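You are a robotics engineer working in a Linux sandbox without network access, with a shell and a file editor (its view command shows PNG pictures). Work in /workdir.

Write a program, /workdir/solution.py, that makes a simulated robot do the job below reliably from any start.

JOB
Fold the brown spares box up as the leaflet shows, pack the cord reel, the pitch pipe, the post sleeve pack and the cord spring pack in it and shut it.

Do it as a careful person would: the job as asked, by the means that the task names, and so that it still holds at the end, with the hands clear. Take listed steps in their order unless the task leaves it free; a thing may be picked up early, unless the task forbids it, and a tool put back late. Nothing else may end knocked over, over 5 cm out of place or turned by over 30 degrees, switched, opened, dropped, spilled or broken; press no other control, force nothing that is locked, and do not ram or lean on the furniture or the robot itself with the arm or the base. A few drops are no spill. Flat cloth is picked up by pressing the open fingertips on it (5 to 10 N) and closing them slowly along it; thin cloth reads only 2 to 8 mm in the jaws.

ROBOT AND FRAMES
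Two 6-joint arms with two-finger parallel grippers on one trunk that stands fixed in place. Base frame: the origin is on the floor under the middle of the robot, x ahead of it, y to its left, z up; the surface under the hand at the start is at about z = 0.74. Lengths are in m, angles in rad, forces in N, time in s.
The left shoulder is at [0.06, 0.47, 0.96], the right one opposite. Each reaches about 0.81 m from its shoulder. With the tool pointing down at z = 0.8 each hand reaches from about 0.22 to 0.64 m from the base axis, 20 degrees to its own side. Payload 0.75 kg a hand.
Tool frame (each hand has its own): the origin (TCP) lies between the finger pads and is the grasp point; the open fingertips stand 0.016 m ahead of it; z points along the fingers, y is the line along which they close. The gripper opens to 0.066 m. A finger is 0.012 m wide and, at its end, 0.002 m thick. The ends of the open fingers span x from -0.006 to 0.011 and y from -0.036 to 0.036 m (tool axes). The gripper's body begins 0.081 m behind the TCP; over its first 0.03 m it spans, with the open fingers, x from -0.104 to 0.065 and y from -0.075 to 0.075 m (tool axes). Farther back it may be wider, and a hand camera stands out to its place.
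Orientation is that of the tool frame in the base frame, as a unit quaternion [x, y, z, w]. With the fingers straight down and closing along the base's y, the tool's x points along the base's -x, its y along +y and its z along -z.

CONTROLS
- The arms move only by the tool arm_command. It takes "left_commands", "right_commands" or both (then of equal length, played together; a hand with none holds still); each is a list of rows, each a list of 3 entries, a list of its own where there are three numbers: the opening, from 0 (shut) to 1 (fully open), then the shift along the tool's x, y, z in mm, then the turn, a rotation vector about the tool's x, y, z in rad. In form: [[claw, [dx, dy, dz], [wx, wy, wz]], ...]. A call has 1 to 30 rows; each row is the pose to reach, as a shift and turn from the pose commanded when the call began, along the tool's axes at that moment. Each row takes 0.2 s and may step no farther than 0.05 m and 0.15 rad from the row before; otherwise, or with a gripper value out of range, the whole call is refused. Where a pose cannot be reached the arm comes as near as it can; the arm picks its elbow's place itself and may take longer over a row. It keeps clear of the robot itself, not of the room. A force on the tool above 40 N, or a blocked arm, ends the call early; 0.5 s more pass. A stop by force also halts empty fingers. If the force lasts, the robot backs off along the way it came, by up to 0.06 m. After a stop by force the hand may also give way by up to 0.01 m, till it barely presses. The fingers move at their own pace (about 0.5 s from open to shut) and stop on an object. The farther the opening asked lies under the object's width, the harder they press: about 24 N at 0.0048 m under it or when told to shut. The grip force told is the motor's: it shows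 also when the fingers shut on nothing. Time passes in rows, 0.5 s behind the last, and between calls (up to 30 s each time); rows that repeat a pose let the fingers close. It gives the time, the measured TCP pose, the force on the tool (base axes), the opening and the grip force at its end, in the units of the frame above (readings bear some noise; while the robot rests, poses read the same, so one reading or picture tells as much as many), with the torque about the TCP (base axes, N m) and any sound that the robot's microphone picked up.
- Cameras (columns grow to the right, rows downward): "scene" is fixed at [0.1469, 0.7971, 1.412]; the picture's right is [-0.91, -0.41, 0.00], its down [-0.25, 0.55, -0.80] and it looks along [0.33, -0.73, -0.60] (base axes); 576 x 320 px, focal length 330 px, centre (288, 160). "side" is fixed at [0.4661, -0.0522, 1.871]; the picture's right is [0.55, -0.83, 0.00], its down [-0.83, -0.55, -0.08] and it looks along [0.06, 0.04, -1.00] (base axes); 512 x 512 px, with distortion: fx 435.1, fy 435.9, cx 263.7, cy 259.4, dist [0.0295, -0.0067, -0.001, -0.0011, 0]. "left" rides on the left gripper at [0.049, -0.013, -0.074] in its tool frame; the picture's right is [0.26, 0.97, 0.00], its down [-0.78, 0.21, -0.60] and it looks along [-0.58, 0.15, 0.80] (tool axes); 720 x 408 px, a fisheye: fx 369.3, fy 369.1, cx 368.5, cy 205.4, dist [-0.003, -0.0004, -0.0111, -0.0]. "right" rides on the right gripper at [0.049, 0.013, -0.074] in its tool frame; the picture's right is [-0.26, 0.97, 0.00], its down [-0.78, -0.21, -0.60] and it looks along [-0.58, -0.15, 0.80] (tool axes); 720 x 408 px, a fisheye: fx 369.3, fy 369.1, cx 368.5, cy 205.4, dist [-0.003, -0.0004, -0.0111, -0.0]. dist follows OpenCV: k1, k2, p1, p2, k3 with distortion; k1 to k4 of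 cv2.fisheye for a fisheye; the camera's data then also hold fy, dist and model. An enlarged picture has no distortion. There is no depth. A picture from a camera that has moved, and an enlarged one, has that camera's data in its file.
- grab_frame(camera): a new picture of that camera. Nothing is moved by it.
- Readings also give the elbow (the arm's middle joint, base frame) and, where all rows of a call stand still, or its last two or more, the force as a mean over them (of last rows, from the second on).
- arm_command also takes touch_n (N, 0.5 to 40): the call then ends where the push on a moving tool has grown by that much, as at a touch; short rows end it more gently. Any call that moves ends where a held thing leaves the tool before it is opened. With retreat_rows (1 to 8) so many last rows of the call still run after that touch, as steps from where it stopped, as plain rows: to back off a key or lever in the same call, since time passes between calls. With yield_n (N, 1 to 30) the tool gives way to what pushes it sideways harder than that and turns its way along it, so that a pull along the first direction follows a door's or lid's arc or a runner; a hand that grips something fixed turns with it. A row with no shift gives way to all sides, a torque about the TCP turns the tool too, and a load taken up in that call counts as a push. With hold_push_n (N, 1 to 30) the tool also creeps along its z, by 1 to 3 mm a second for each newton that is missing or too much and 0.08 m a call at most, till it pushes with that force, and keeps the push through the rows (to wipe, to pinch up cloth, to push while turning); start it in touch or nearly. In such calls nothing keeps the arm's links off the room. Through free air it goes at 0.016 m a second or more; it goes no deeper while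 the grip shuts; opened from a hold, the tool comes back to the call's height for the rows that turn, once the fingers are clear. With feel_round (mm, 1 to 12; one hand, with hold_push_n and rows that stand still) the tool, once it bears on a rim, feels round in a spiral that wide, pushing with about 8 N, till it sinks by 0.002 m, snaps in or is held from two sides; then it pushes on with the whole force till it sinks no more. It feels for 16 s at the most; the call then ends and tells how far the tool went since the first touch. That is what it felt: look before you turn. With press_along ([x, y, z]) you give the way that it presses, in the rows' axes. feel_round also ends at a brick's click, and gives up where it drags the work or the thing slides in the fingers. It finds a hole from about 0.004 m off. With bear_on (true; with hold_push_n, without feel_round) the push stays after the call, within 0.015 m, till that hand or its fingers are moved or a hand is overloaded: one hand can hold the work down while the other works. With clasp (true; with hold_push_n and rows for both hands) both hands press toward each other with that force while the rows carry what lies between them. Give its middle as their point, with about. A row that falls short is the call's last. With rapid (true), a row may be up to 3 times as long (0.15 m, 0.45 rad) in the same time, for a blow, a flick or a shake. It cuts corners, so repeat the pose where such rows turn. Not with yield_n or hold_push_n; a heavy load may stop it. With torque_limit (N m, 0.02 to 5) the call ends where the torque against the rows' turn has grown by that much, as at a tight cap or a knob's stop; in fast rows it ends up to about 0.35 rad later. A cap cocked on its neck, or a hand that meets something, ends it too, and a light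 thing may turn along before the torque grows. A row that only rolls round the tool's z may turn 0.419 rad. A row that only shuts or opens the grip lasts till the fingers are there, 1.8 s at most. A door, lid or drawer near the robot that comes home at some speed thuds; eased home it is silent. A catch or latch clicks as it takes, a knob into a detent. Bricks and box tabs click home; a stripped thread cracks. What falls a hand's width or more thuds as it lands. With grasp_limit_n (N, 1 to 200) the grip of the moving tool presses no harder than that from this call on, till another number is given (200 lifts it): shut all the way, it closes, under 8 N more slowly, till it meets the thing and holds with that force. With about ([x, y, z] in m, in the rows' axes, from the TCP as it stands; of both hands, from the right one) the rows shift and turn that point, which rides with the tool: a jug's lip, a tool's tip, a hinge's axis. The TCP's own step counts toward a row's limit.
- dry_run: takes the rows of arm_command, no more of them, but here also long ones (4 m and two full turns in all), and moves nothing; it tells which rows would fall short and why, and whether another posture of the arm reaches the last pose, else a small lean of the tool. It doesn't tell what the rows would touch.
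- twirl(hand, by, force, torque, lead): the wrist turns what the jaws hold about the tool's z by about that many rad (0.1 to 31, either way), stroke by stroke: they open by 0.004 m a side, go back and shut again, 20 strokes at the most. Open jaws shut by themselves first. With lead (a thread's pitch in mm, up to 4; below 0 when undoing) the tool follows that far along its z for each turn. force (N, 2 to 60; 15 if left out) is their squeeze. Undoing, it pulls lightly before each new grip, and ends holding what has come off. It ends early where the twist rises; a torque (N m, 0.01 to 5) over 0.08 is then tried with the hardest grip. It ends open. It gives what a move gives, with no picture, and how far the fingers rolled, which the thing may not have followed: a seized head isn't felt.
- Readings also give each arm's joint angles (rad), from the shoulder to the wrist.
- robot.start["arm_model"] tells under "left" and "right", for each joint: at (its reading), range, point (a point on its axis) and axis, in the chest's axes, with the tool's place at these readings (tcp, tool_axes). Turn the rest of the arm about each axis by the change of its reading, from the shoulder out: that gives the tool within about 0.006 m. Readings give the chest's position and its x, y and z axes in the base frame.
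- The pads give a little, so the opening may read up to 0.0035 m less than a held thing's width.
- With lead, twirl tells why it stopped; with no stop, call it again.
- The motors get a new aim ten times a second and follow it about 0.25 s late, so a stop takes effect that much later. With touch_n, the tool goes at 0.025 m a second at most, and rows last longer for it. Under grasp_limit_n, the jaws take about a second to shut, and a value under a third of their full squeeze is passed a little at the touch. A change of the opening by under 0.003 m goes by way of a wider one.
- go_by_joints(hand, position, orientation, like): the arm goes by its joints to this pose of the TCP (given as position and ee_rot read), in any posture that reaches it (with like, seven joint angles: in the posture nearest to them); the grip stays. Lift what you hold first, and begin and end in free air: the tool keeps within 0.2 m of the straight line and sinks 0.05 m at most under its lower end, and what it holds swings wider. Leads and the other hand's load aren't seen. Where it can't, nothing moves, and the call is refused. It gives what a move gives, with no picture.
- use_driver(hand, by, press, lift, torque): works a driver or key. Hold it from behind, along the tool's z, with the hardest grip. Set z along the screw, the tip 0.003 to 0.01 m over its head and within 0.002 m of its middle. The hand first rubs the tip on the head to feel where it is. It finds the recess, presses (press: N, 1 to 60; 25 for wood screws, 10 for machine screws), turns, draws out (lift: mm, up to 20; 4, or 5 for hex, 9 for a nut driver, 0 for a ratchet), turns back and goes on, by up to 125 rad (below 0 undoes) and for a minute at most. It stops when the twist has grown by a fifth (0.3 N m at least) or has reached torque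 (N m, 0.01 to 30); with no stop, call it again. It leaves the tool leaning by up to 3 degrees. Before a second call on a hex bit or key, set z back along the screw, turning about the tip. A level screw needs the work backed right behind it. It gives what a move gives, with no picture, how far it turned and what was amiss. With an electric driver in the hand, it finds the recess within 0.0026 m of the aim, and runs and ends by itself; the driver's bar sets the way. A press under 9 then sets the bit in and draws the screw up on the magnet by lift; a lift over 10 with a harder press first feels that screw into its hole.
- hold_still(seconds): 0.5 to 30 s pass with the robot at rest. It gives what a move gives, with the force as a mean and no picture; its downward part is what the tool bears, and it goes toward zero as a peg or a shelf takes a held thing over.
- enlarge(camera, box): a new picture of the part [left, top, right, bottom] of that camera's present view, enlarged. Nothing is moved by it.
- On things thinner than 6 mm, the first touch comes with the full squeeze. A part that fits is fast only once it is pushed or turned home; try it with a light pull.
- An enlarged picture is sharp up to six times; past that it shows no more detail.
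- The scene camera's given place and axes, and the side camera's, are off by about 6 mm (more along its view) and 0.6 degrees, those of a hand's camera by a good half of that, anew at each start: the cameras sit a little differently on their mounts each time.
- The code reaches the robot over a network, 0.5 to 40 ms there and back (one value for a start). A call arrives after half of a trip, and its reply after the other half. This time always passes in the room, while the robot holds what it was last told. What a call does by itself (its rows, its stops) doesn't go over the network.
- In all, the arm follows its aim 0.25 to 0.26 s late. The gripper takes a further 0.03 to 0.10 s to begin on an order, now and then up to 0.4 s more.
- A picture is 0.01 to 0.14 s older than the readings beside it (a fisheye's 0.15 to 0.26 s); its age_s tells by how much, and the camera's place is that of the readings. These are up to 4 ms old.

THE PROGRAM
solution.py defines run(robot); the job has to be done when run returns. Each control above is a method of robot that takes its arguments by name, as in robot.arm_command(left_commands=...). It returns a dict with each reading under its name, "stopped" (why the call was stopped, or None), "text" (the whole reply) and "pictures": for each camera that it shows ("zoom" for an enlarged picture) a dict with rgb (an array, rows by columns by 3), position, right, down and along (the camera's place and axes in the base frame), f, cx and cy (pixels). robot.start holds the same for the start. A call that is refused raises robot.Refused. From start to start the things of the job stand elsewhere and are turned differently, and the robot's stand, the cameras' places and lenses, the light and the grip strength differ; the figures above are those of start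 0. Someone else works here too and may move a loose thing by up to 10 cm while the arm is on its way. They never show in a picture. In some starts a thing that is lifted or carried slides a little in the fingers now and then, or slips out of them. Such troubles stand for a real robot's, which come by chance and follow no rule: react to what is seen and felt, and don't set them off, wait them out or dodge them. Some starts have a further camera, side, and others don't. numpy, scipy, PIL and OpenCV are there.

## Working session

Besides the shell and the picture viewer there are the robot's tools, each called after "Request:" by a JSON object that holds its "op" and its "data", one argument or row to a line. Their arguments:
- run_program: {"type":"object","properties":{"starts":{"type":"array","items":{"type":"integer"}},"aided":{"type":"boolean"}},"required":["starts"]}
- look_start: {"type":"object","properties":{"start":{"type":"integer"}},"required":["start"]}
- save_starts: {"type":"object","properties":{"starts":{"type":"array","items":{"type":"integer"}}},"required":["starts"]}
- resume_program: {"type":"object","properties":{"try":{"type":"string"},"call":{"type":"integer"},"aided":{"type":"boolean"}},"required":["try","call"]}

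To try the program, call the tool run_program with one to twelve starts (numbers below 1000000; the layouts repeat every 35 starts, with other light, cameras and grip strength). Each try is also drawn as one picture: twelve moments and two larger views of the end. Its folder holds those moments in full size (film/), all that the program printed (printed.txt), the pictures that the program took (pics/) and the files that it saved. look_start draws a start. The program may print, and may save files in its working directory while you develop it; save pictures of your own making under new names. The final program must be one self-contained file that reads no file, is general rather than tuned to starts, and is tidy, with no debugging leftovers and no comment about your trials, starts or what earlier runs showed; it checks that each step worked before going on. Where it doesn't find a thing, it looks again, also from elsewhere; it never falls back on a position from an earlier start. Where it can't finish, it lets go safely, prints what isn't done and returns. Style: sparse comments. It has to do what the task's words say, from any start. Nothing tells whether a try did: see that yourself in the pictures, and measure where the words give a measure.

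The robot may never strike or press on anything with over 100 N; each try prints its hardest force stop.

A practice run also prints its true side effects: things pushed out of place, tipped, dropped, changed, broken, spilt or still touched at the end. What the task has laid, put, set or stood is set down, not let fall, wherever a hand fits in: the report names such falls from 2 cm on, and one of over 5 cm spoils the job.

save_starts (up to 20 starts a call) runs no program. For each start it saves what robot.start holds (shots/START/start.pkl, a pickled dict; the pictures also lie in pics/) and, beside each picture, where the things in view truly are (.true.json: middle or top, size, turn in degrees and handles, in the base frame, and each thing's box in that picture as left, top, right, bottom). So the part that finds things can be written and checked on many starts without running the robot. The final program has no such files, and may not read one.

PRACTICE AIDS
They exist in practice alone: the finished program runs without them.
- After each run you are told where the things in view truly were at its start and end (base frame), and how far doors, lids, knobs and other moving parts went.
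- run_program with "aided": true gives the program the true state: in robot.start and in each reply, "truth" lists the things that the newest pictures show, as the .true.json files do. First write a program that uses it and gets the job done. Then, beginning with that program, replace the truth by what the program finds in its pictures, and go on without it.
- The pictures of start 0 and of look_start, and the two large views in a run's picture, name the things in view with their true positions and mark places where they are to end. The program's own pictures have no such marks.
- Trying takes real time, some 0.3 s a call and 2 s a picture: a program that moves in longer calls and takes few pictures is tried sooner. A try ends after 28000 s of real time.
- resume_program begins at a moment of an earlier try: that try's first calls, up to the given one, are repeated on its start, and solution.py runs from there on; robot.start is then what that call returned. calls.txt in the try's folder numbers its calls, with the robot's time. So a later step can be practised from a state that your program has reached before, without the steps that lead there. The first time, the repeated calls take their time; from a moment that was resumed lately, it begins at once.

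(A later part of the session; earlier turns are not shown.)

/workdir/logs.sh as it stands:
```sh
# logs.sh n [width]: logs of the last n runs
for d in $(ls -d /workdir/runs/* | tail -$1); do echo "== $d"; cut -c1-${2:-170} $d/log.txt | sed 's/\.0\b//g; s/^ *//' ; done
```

Request:
{"op": "run_program", "data": {
  "starts": [0,19,30,18],
  "aided": true
}}

```text
start 0: the program ran to its end; ended at 255 s after 197 calls; force stops 1, the hardest at 40 N; side effects: none; picture: runs/071_start0/film.png
truly, at the start (base frame, m): brown spares box middle [0.379, -0.107, 0.741], turned -18.0 degrees; cord reel middle [0.33, 0.404, 0.751], turned -4.0 degrees; brown spares box inside top [0.379, -0.105, 0.743], turned -18.0 degrees; pitch pipe middle [0.642, 0.283, 0.749], turned -42.0 degrees; post sleeve pack middle [0.291, -0.348, 0.75], turned 83.0 degrees; cord spring pack middle [0.669, -0.344, 0.749], turned 159.0 degrees; brown spares box right front ear middle [0.461, -0.251, 0.741], turned to -0.0 degrees (shut 90.0, open 0.0); brown spares box wall top middle [0.336, -0.242, 0.741], turned to -0.0 degrees (shut 90.0, open 0.0); brown spares box inner wall middle [0.327, -0.269, 0.741], turned to -0.0 degrees (shut 90.0, open 0.0); brown spares box front wall middle [0.345, -0.214, 0.741], turned to -0.0 degrees (shut 90.0, open 0.0); brown spares box right side middle [0.495, -0.144, 0.741], turned to 0.0 degrees (shut 90.0, open 0.0); brown spares box left lid wing middle [0.34, 0.139, 0.741], turned to 0.0 degrees (shut 90.0, open 0.0); brown spares box left back ear middle [0.296, 0.037, 0.741], turned to 0.0 degrees (shut 90.0, open 0.0); brown spares box lid middle [0.445, 0.102, 0.741], turned to 0.0 degrees (shut 90.0, open 0.0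); brown spares box back wall middle [0.413, 0.0, 0.741], turned to -0.0 degrees (shut 90.0, open 0.0); brown spares box lid flap middle [0.477, 0.199, 0.741], turned to 0.0 degrees (shut 90.0, open 0.0)
truly, at the end (base frame, m): brown spares box middle [0.404, -0.026, 0.741], turned -3.0 degrees; cord reel middle [0.33, 0.404, 0.751], turned -4.0 degrees; brown spares box inside top [0.404, -0.024, 0.743], turned -3.0 degrees; pitch pipe middle [0.574, 0.312, 0.749], turned -42.0 degrees; post sleeve pack middle [0.291, -0.348, 0.75], turned 83.0 degrees; cord spring pack middle [0.573, -0.363, 0.749], turned 159.0 degrees; brown spares box wall top middle [0.396, -0.167, 0.742], turned to 0.0 degrees (shut 90.0, open 0.0); brown spares box inner wall middle [0.394, -0.195, 0.742], turned to 0.0 degrees (shut 90.0, open 0.0); brown spares box front wall middle [0.397, -0.138, 0.742], turned to 0.0 degrees (shut 90.0, open 0.0); brown spares box lid middle [0.416, 0.193, 0.741], turned to 0.0 degrees (shut 90.0, open 0.0); brown spares box back wall middle [0.41, 0.086, 0.741], turned to -0.0 degrees (shut 90.0, open 0.0); brown spares box left lid wing middle [0.305, 0.203, 0.742], turned to 0.3 degrees (shut 90.0, open 0.0); brown spares box right front ear middle [0.519, -0.145, 0.742], turned to 0.0 degrees (shut 90.0, open 0.0); brown spares box left back ear middle [0.288, 0.093, 0.742], turned to 0.2 degrees (shut 90.0, open 0.0); brown spares box left front ear middle [0.275, -0.131, 0.742], turned to 0.0 degrees (shut 90.0, open 0.0); brown spares box right lid wing middle [0.528, 0.19, 0.742], turned to 0.1 degrees (shut 90.0, open 0.0)
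truly, parts that move: brown spares box right front ear turns from 90 (shut) to 0 (open) degrees: -0 at the start, -0 to -0 on the way, 0 at the end; brown spares box wall top turns from 90 (shut) to 0 (open) degrees: -0 at the start, -0 to -0 on the way, 0 at the end; brown spares box inner wall turns from 90 (shut) to 0 (open) degrees: -0 at the start, -0 to -0 on the way, 0 at the end; brown spares box front wall turns from 90 (shut) to 0 (open) degrees: -0 at the start, -0 to 0.1 on the way, 0 at the end; brown spares box right side turns from 90 (shut) to 0 (open) degrees: 0 at the start, 0 to 0.2 on the way, 0.2 at the end; brown spares box left lid wing turns from 90 (shut) to 0 (open) degrees: 0 at the start, 0 to 0.3 on the way, 0.3 at the end; brown spares box left back ear turns from 90 (shut) to 0 (open) degrees: 0 at the start, 0 to 0.2 on the way, 0.2 at the end; brown spares box lid turns from 90 (shut) to 0 (open) degrees: 0 at the start, 0 to 0 on the way, 0 at the end
halted

start 19: the program ran to its end; ended at 135 s after 90 calls; force stops 0; side effects: none; picture: runs/071_start19/film.png
truly, at the start (base frame, m): brown spares box middle [0.422, 0.036, 0.741], turned 177.0 degrees; cord reel middle [0.337, 0.32, 0.751], turned -6.0 degrees; brown spares box inside top [0.422, 0.034, 0.743], turned 177.0 degrees; pitch pipe middle [0.657, 0.275, 0.749], turned -112.0 degrees; post sleeve pack middle [0.707, -0.446, 0.75], turned -6.0 degrees; cord spring pack middle [0.345, -0.378, 0.749], turned 140.0 degrees; brown spares box right lid wing middle [0.3, -0.181, 0.741], turned to 0.0 degrees (shut 90.0, open 0.0); brown spares box right back ear middle [0.295, -0.07, 0.741], turned to 0.0 degrees (shut 90.0, open 0.0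); brown spares box back wall middle [0.417, -0.076, 0.741], turned to -0.0 degrees (shut 90.0, open 0.0); brown spares box lid middle [0.412, -0.183, 0.741], turned to 0.0 degrees (shut 90.0, open 0.0); brown spares box right side middle [0.3, 0.042, 0.741], turned to 0.0 degrees (shut 90.0, open 0.0); brown spares box lid flap middle [0.407, -0.285, 0.741], turned to 0.0 degrees (shut 90.0, open 0.0); brown spares box left lid wing middle [0.523, -0.192, 0.741], turned to 0.0 degrees (shut 90.0, open 0.0); brown spares box left back ear middle [0.539, -0.081, 0.741], turned to 0.0 degrees (shut 90.0, open 0.0); brown spares box right front ear middle [0.305, 0.154, 0.741], turned to -0.0 degrees (shut 90.0, open 0.0); brown spares box front wall middle [0.427, 0.148, 0.741], turned to -0.0 degrees (shut 90.0, open 0.0)
truly, at the end (base frame, m): brown spares box middle [0.422, 0.036, 0.741], turned 177.0 degrees; cord reel middle [0.337, 0.32, 0.751], turned -6.0 degrees; brown spares box inside top [0.422, 0.034, 0.743], turned 177.0 degrees; pitch pipe middle [0.553, 0.301, 0.749], turned -114.0 degrees; post sleeve pack middle [0.587, -0.443, 0.75], turned -5.0 degrees; cord spring pack middle [0.345, -0.378, 0.749], turned 140.0 degrees; brown spares box lid middle [0.412, -0.183, 0.741], turned to 0.0 degrees (shut 90.0, open 0.0); brown spares box right front ear middle [0.305, 0.154, 0.741], turned to -0.0 degrees (shut 90.0, open 0.0); brown spares box right lid wing middle [0.3, -0.181, 0.741], turned to 0.0 degrees (shut 90.0, open 0.0); brown spares box front wall middle [0.427, 0.148, 0.741], turned to -0.0 degrees (shut 90.0, open 0.0); brown spares box wall top middle [0.429, 0.177, 0.741], turned to -0.0 degrees (shut 90.0, open 0.0); brown spares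 box inner wall middle [0.43, 0.205, 0.741], turned to -0.0 degrees (shut 90.0, open 0.0); brown spares box right side middle [0.3, 0.042, 0.741], turned to 0.0 degrees (shut 90.0, open 0.0); brown spares box back wall middle [0.417, -0.076, 0.741], turned to -0.0 degrees (shut 90.0, open 0.0); brown spares box right back ear middle [0.295, -0.07, 0.741], turned to 0.0 degrees (shut 90.0, open 0.0); brown spares box lid flap middle [0.407, -0.285, 0.741], turned to 0.0 degrees (shut 90.0, open 0.0)
truly, parts that move: brown spares box right lid wing turns from 90 (shut) to 0 (open) degrees: 0 at the start, 0 to 0 on the way, 0 at the end; brown spares box right back ear turns from 90 (shut) to 0 (open) degrees: 0 at the start, 0 to 0 on the way, 0 at the end; brown spares box back wall turns from 90 (shut) to 0 (open) degrees: -0 at the start, -0 to -0 on the way, -0 at the end; brown spares box lid turns from 90 (shut) to 0 (open) degrees: 0 at the start, 0 to 0 on the way, 0 at the end; brown spares box right side turns from 90 (shut) to 0 (open) degrees: 0 at the start, 0 to 0 on the way, 0 at the end; brown spares box lid flap turns from 90 (shut) to 0 (open) degrees: 0 at the start, 0 to 0 on the way, 0 at the end; brown spares box left lid wing turns from 90 (shut) to 0 (open) degrees: 0 at the start, 0 to 0 on the way, 0 at the end; brown spares box left back ear turns from 90 (shut) to 0 (open) degrees: 0 at the start, 0 to 0 on the way, 0 at the end
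halted

start 30: the program ran to its end; ended at 188 s after 135 calls; force stops 0; side effects: none; picture: runs/071_start30/film.png
truly, at the start (base frame, m): brown spares box middle [0.367, 0.064, 0.741], turned 168.0 degrees; cord reel middle [0.352, 0.578, 0.751], turned -100.0 degrees; brown spares box inside top [0.366, 0.062, 0.743], turned 168.0 degrees; pitch pipe middle [0.475, 0.287, 0.749], turned 168.0 degrees; post sleeve pack middle [0.684, -0.2, 0.75], turned 140.0 degrees; cord spring pack middle [0.531, -0.357, 0.749], turned 153.0 degrees; brown spares box inner wall middle [0.402, 0.23, 0.741], turned to -0.0 degrees (shut 90.0, open 0.0); brown spares box wall top middle [0.396, 0.202, 0.741], turned to -0.0 degrees (shut 90.0, open 0.0); brown spares box front wall middle [0.39, 0.174, 0.741], turned to -0.0 degrees (shut 90.0, open 0.0); brown spares box back wall middle [0.343, -0.046, 0.741], turned to -0.0 degrees (shut 90.0, open 0.0); brown spares box lid middle [0.321, -0.151, 0.741], turned to 0.0 degrees (shut 90.0, open 0.0); brown spares box right front ear middle [0.271, 0.199, 0.741], turned to -0.0 degrees (shut 90.0, open 0.0); brown spares box left front ear middle [0.509, 0.148, 0.741], turned to -0.0 degrees (shut 90.0, open 0.0); brown spares box left back ear middle [0.463, -0.071, 0.741], turned to 0.0 degrees (shut 90.0, open 0.0); brown spares box left lid wing middle [0.43, -0.177, 0.741], turned to 0.0 degrees (shut 90.0, open 0.0); brown spares box right back ear middle [0.224, -0.02, 0.741], turned to 0.0 degrees (shut 90.0, open 0.0)
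truly, at the end (base frame, m): brown spares box middle [0.419, 0.032, 0.741], turned 179.0 degrees; cord reel middle [0.352, 0.578, 0.751], turned -100.0 degrees; brown spares box inside top [0.419, 0.031, 0.743], turned 179.0 degrees; pitch pipe middle [0.546, 0.289, 0.749], turned 172.0 degrees; post sleeve pack middle [0.541, -0.46, 0.75], turned 122.0 degrees; cord spring pack middle [0.566, -0.36, 0.749], turned 151.0 degrees; brown spares box lid middle [0.417, -0.187, 0.741], turned to -0.0 degrees (shut 90.0, open 0.0); brown spares box front wall middle [0.42, 0.145, 0.742], turned to 0.0 degrees (shut 90.0, open 0.0); brown spares box right front ear middle [0.298, 0.146, 0.742], turned to 0.0 degrees (shut 90.0, open 0.0); brown spares box right lid wing middle [0.305, -0.189, 0.742], turned to 0.1 degrees (shut 90.0, open 0.0); brown spares box wall top middle [0.421, 0.174, 0.742], turned to 0.0 degrees (shut 90.0, open 0.0); brown spares box inner wall middle [0.421, 0.202, 0.742], turned to 0.0 degrees (shut 90.0, open 0.0); brown spares box back wall middle [0.418, -0.08, 0.742], turned to 0.0 degrees (shut 90.0, open 0.0); brown spares box right side middle [0.297, 0.034, 0.742], turned to 0.1 degrees (shut 90.0, open 0.0); brown spares box right back ear middle [0.296, -0.078, 0.742], turned to 0.1 degrees (shut 90.0, open 0.0); brown spares box lid flap middle [0.416, -0.289, 0.742], turned to 0.1 degrees (shut 90.0, open 0.0)
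truly, parts that move: brown spares box inner wall turns from 90 (shut) to 0 (open) degrees: -0 at the start, -0 to -0 on the way, 0 at the end; brown spares box wall top turns from 90 (shut) to 0 (open) degrees: -0 at the start, -0 to -0 on the way, 0 at the end; brown spares box front wall turns from 90 (shut) to 0 (open) degrees: -0 at the start, -0 to -0 on the way, 0 at the end; brown spares box back wall turns from 90 (shut) to 0 (open) degrees: -0 at the start, -0 to -0 on the way, 0 at the end; brown spares box lid turns from 90 (shut) to 0 (open) degrees: 0 at the start, 0 to 0 on the way, -0 at the end; brown spares box right front ear turns from 90 (shut) to 0 (open) degrees: -0 at the start, -0 to -0 on the way, 0 at the end; brown spares box left front ear turns from 90 (shut) to 0 (open) degrees: -0 at the start, -0 to 0.1 on the way, 0.1 at the end; brown spares box left back ear turns from 90 (shut) to 0 (open) degrees: 0 at the start, 0 to 0.1 on the way, 0.1 at the end
halted

start 18: the program ran to its end; ended at 143 s after 95 calls; force stops 0; side effects: none; picture: runs/071_start18/film.png
truly, at the start (base frame, m): brown spares box middle [0.334, 0.105, 0.741], turned 165.0 degrees; cord reel middle [0.514, 0.472, 0.751], turned 110.0 degrees; brown spares box inside top [0.334, 0.103, 0.743], turned 165.0 degrees; pitch pipe middle [0.299, 0.399, 0.749], turned 95.0 degrees; post sleeve pack middle [0.215, -0.332, 0.75], turned -108.0 degrees; cord spring pack middle [0.39, -0.416, 0.749], turned 0.0 degrees; brown spares box back wall middle [0.304, -0.003, 0.741], turned to -0.0 degrees (shut 90.0, open 0.0); brown spares box lid middle [0.276, -0.106, 0.741], turned to 0.0 degrees (shut 90.0, open 0.0); brown spares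 box right lid wing middle [0.167, -0.08, 0.741], turned to 0.0 degrees (shut 90.0, open 0.0); brown spares box right back ear middle [0.187, 0.03, 0.741], turned to 0.0 degrees (shut 90.0, open 0.0); brown spares box left lid wing middle [0.383, -0.139, 0.741], turned to 0.0 degrees (shut 90.0, open 0.0); brown spares box left back ear middle [0.422, -0.035, 0.741], turned to 0.0 degrees (shut 90.0, open 0.0); brown spares box lid flap middle [0.249, -0.205, 0.741], turned to 0.0 degrees (shut 90.0, open 0.0); brown spares box right side middle [0.216, 0.138, 0.741], turned to 0.0 degrees (shut 90.0, open 0.0); brown spares box left side middle [0.452, 0.073, 0.741], turned to 0.0 degrees (shut 90.0, open 0.0); brown spares box wall top middle [0.371, 0.241, 0.741], turned to -0.0 degrees (shut 90.0, open 0.0)
truly, at the end (base frame, m): brown spares box middle [0.406, 0.019, 0.741], turned 178.0 degrees; cord reel middle [0.514, 0.472, 0.751], turned 110.0 degrees; brown spares box inside top [0.406, 0.017, 0.743], turned 178.0 degrees; pitch pipe middle [0.299, 0.399, 0.749], turned 95.0 degrees; post sleeve pack middle [0.27, -0.345, 0.75], turned -108.0 degrees; cord spring pack middle [0.39, -0.416, 0.749], turned 0.0 degrees; brown spares box wall top middle [0.41, 0.16, 0.742], turned to 0.0 degrees (shut 90.0, open 0.0); brown spares box inner wall middle [0.411, 0.189, 0.742], turned to 0.0 degrees (shut 90.0, open 0.0); brown spares box front wall middle [0.409, 0.131, 0.742], turned to 0.0 degrees (shut 90.0, open 0.0); brown spares box lid middle [0.4, -0.2, 0.741], turned to -0.0 degrees (shut 90.0, open 0.0); brown spares box back wall middle [0.403, -0.093, 0.741], turned to -0.0 degrees (shut 90.0, open 0.0); brown spares box right front ear middle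 [0.287, 0.135, 0.742], turned to 0.0 degrees (shut 90.0, open 0.0); brown spares box left lid wing middle [0.512, -0.206, 0.742], turned to 0.2 degrees (shut 90.0, open 0.0); brown spares box right lid wing middle [0.288, -0.2, 0.742], turned to 0.2 degrees (shut 90.0, open 0.0); brown spares box left front ear middle [0.531, 0.128, 0.742], turned to 0.1 degrees (shut 90.0, open 0.0); brown spares box left back ear middle [0.525, -0.096, 0.742], turned to 0.2 degrees (shut 90.0, open 0.0)
truly, parts that move: brown spares box back wall turns from 90 (shut) to 0 (open) degrees: -0 at the start, -0 to -0 on the way, -0 at the end; brown spares box lid turns from 90 (shut) to 0 (open) degrees: 0 at the start, 0 to 0 on the way, -0 at the end; brown spares box right lid wing turns from 90 (shut) to 0 (open) degrees: 0 at the start, 0 to 0.2 on the way, 0.2 at the end; brown spares box right back ear turns from 90 (shut) to 0 (open) degrees: 0 at the start, 0 to 0.2 on the way, 0.2 at the end; brown spares box left lid wing turns from 90 (shut) to 0 (open) degrees: 0 at the start, 0 to 0.2 on the way, 0.2 at the end; brown spares box left back ear turns from 90 (shut) to 0 (open) degrees: 0 at the start, 0 to 0.2 on the way, 0.2 at the end; brown spares box lid flap turns from 90 (shut) to 0 (open) degrees: 0 at the start, 0 to 0.1 on the way, 0.1 at the end; brown spares box right side turns from 90 (shut) to 0 (open) degrees: 0 at the start, 0 to 0.1 on the way, 0.1 at the end
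halted
```

```bash
cd /workdir; ./logs.sh 4
```

```text
== /workdir/runs/071_start0
[31] cal n=2951 med=0.20 [0.378 -0.1 5.984] err [-0.8 6.7 0.5]
left [9 -8 14 6 11 23 1 1 -2 -2 0 -0 -2 -3 0 1]
right [-4 -3 2 56 -15 94 -0 -1 -0 -3 -0 0 3 -3 -6 5]
scene [-7 -4 -1 5 7 12]
[31] cord reel found (4.97) [0.325 0.407] err [-5.5 3 0] tilt 0
[31] pitch pipe found (6.77) [0.634 0.291] err [-8 7.5 0] tilt 0
[31] post sleeve pack found (2.52) [0.293 -0.341] err [1.5 7 0] tilt 0
[31] cord spring pack found (2.25) [0.669 -0.333] err [0 10.5 1] tilt 0
[31] t=40 real=119 setting the pitch pipe aside
[36] pitch pipe found (1.00) [0.636 0.291] err [-6.5 8 0] tilt 0
[49] t=83 real=155 setting the cord spring pack aside
[50] FAILED: the right hand does not reach [ 0.675 -0.336  0.86 ]
[65] cord spring pack found (1.02) [0.669 -0.335] err [-0.5 9 1] tilt 0
[65] t=97 real=176 setting the cord spring pack aside
[65] FAILED: the right hand does not reach [ 0.674 -0.337  0.86 ]
[80] cord spring pack found (1.03) [0.669 -0.334] err [-0.5 9.5 1] tilt 0
[80] t=112 real=197 setting the cord spring pack aside
[80] FAILED: the right hand does not reach [ 0.674 -0.337  0.86 ]
[95] cord spring pack found (1.03) [0.669 -0.335] err [0 9 1] tilt 0
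[95] t=126 real=216 setting the cord spring pack aside
[95] FAILED: the right hand does not reach [ 0.675 -0.337  0.86 ]
[110] cord spring pack found (1.04) [0.668 -0.334] err [-1 9.5 1] tilt 0
[110] t=141 real=237 setting the cord spring pack aside
[114] cord spring pack found (0.28) [0.672 -0.333] err [2.5 10.5 1] tilt 0
[129] t=169 real=261 moving the box into reach
[136] near: misfit 0.002 shift [-0.5 0.1 -0] 133
>> 138 stopped in row 3 (right hand): the force on the tool passed its limit at 40 N (the readings are from after the stop); the commanded pose is now the measured one
[138] FAILED: stopped in row 3 (right hand): the force on the tool passed its limit at 40 N (the readings are from after the stop); the commanded pose is now the measur
[150] t=193 fit [383.7 -90.2 344.7] err [-0.3 6.8 0.6]  n=625/627 mis=0.001
[150] t=193 real=294 moving the box into reach
[157] near: misfit 0.002 shift [-0.7 0 -0.1] 138
[164] t=212 fit [409.7 -32.9 354] err [-1.3 6.1 0.5]  n=634/639 mis=0.001
[183] cal n=1911 med=0.17 [0.41 -0.033 6.175] err [-0.7 5.6 0.3]
left [9 -5 9 7 12 26 0 -1 -6 -2 0 -0 -1 -3 0 2]
right [-8 -5 4 56 -16 93 0 -1 -1 -1 -0 0 3 -4 -6 5]
scene [-2 -4 -1 5 7 8]
[183] t=235 real=364 moving the box into reach
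[190] near: misfit 0.002 shift [1.1 0.6 0.1] 118
[197] t=255 fit [403.8 -20.5 357.1] err [-0.2 5.5 0]  n=638/643 mis=0.001
[197] t=255 real=397 lifting the far side
halted t=255 real=397
== /workdir/runs/071_start18
[31] cal n=2056 med=0.18 [0.333 0.108 2.889] err [-0.7 3.4 0.7]
left [15 -0 4 -7 26 6 -1 -1 2 -8 -7 3 6 -1 8 0]
right [20 5 -7 -9 -33 12 -0 -0 6 -5 0 -2 -0 -4 4 1]
scene [-9 -4 -4 -9 1 28]
[31] cord reel found (3.59) [0.506 0.478] err [-8 6 0] tilt 0
[31] pitch pipe found (7.34) [0.293 0.401] err [-6.5 2 0] tilt 0
[31] post sleeve pack found (0.38) [0.222 -0.329] err [7 2.5 2] tilt 0
[31] cord spring pack found (3.66) [0.397 -0.41] err [7 6 0] tilt 0
[31] t=41 real=116 setting the post sleeve pack aside
[48] post sleeve pack found (1.04) [0.278 -0.342] err [8 3 2] tilt 0
[48] t=78 real=151 moving the box into reach
[55] near: misfit 0.001 shift [0.5 -0.4 -0.2] 88
[62] t=99 fit [404.9 42.9 177.6] err [-0.1 4.9 0.9]  n=581/587 mis=0.001
[81] cal n=1937 med=0.16 [0.402 0.043 3.101] err [-2.7 5.4 0.9]
left [14 -5 7 -8 29 4 1 0 7 9 -6 2 7 -2 6 -0]
right [25 2 -1 -9 -36 15 -0 0 7 -2 0 -2 0 -5 3 1]
scene [-11 -3 -4 -9 3 29]
[81] t=122 real=223 moving the box into reach
[88] near: misfit 0.001 shift [0.1 -0.5 -0] 76
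[95] t=143 fit [403.8 25.1 179.4] err [-2.2 6.1 1]  n=572/584 mis=0.001
[95] t=143 real=248 lifting the far side
halted t=143 real=248
== /workdir/runs/071_start19
[31] cal n=3035 med=0.26 [0.426 0.032 3.088] err [3.6 -3.9 -0.4]
left [17 -2 -5 -74 -27 20 -0 -1 0 -5 -3 0 2 -5 -3 2]
right [7 3 -2 -35 -0 -18 -0 0 1 -4 -2 2 1 2 2 -1]
scene [15 -11 -5 5 -6 5]
[31] cord reel found (5.46) [0.343 0.315] err [6 -5 0] tilt 0
[31] pitch pipe found (5.87) [0.66 0.269] err [3 -6 -0] tilt 0
[31] post sleeve pack found (0.73) [0.703 -0.448] err [-4 -2 2] tilt 0
[31] cord spring pack found (3.66) [0.346 -0.379] err [1 -1 0] tilt 0
[31] t=41 real=120 setting the pitch pipe aside
[36] pitch pipe found (1.00) [0.663 0.268] err [5.5 -7 -0] tilt 0
[52] t=86 real=158 setting the post sleeve pack aside
[57] post sleeve pack found (0.31) [0.707 -0.45] err [0 -4 -0] tilt 0
[90] cal n=1910 med=0.17 [0.425 0.032 3.091] err [2.8 -4.1 -0.2]
left [15 -1 -7 -75 -27 16 0 1 -3 -2 -3 -1 2 -7 -3 1]
right [7 1 -1 -36 -1 -18 0 -0 2 1 -2 1 1 0 2 -2]
scene [12 -13 -4 5 -5 7]
[90] t=135 real=221 lifting the far side
halted t=135 real=221
== /workdir/runs/071_start30
[31] cal n=2587 med=0.23 [0.364 0.062 2.921] err [-3.3 -2.3 -0.5]
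left [2 -6 9 -33 -17 -41 0 0 -0 -1 -1 -0 -5 -5 -4 -2]
right [-28 -3 1 70 46 -13 -0 0 -0 -6 1 2 -6 -7 1 -1]
scene [6 -4 -2 6 3 -17]
[31] cord reel found (3.71) [0.356 0.574] err [4 -4 -0] tilt 0
[31] pitch pipe found (6.66) [0.473 0.283] err [-2 -4 0] tilt 0
[31] post sleeve pack found (2.88) [0.674 -0.206] err [-10.5 -6 -1] tilt 0
[31] cord spring pack found (2.71) [0.522 -0.359] err [-9.5 -2 -2] tilt 0
[31] t=41 real=123 setting the pitch pipe aside
[36] pitch pipe found (0.98) [0.472 0.283] err [-3 -4 0] tilt 0
[47] t=83 real=158 setting the cord spring pack aside
[52] cord spring pack found (0.32) [0.524 -0.358] err [-7.5 -1.5 -1] tilt 0
[66] t=104 real=179 setting the post sleeve pack aside
[70] post sleeve pack found (0.32) [0.668 -0.195] err [-16 5 1] tilt 0
[88] t=130 real=204 moving the box into reach
[95] near: misfit 0.001 shift [0.5 0.9 -0] 129
[102] t=147 fit [407.8 36.3 175.4] err [-3.2 -1.7 -0.8]  n=612/623 mis=0.002
[102] t=147 real=229 moving the box into reach
[109] near: misfit 0.001 shift [0.5 1.5 0.1] 113
[116] t=164 fit [415.7 30.7 178.8] err [-3.3 -1.3 -0.7]  n=623/626 mis=0.001
[135] cal n=1909 med=0.19 [0.415 0.033 3.121] err [-3.6 1 -0.6]
left [6 -13 19 -34 -19 -37 1 -0 -1 -4 -0 1 -5 -3 -4 -2]
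right [-24 3 -5 72 48 -10 -1 -1 -1 -12 0 2 -6 -6 2 -1]
scene [5 -2 -1 7 3 -17]
[135] t=188 real=294 lifting the far side
halted t=188 real=294
```

```bash
cd /workdir; wc -l src/*.py dev/*.py; cat solution.py
```

```text
    73 src/a_base.py
   363 src/b_arm.py
   117 src/c_box.py
   313 src/d_view.py
   452 src/e_fold.py
   139 src/f_pack.py
   248 src/g_job.py
    33 dev/calfit.py
    24 dev/cam.py
   218 dev/devlib.py
    39 dev/fakerun.py
    48 dev/fit0.py
    30 dev/kin.py
    21 dev/layouts.py
    70 dev/lib0.py
    17 dev/show.py
     3 dev/sub.py
    35 dev/windows.py
  2243 total
import sys; sys.path.insert(0,'/workdir/dev')
from devlib import *
def run(robot): dev_run(robot, trust=False, pics=False, notes=False, stop='lifting the far side')
```

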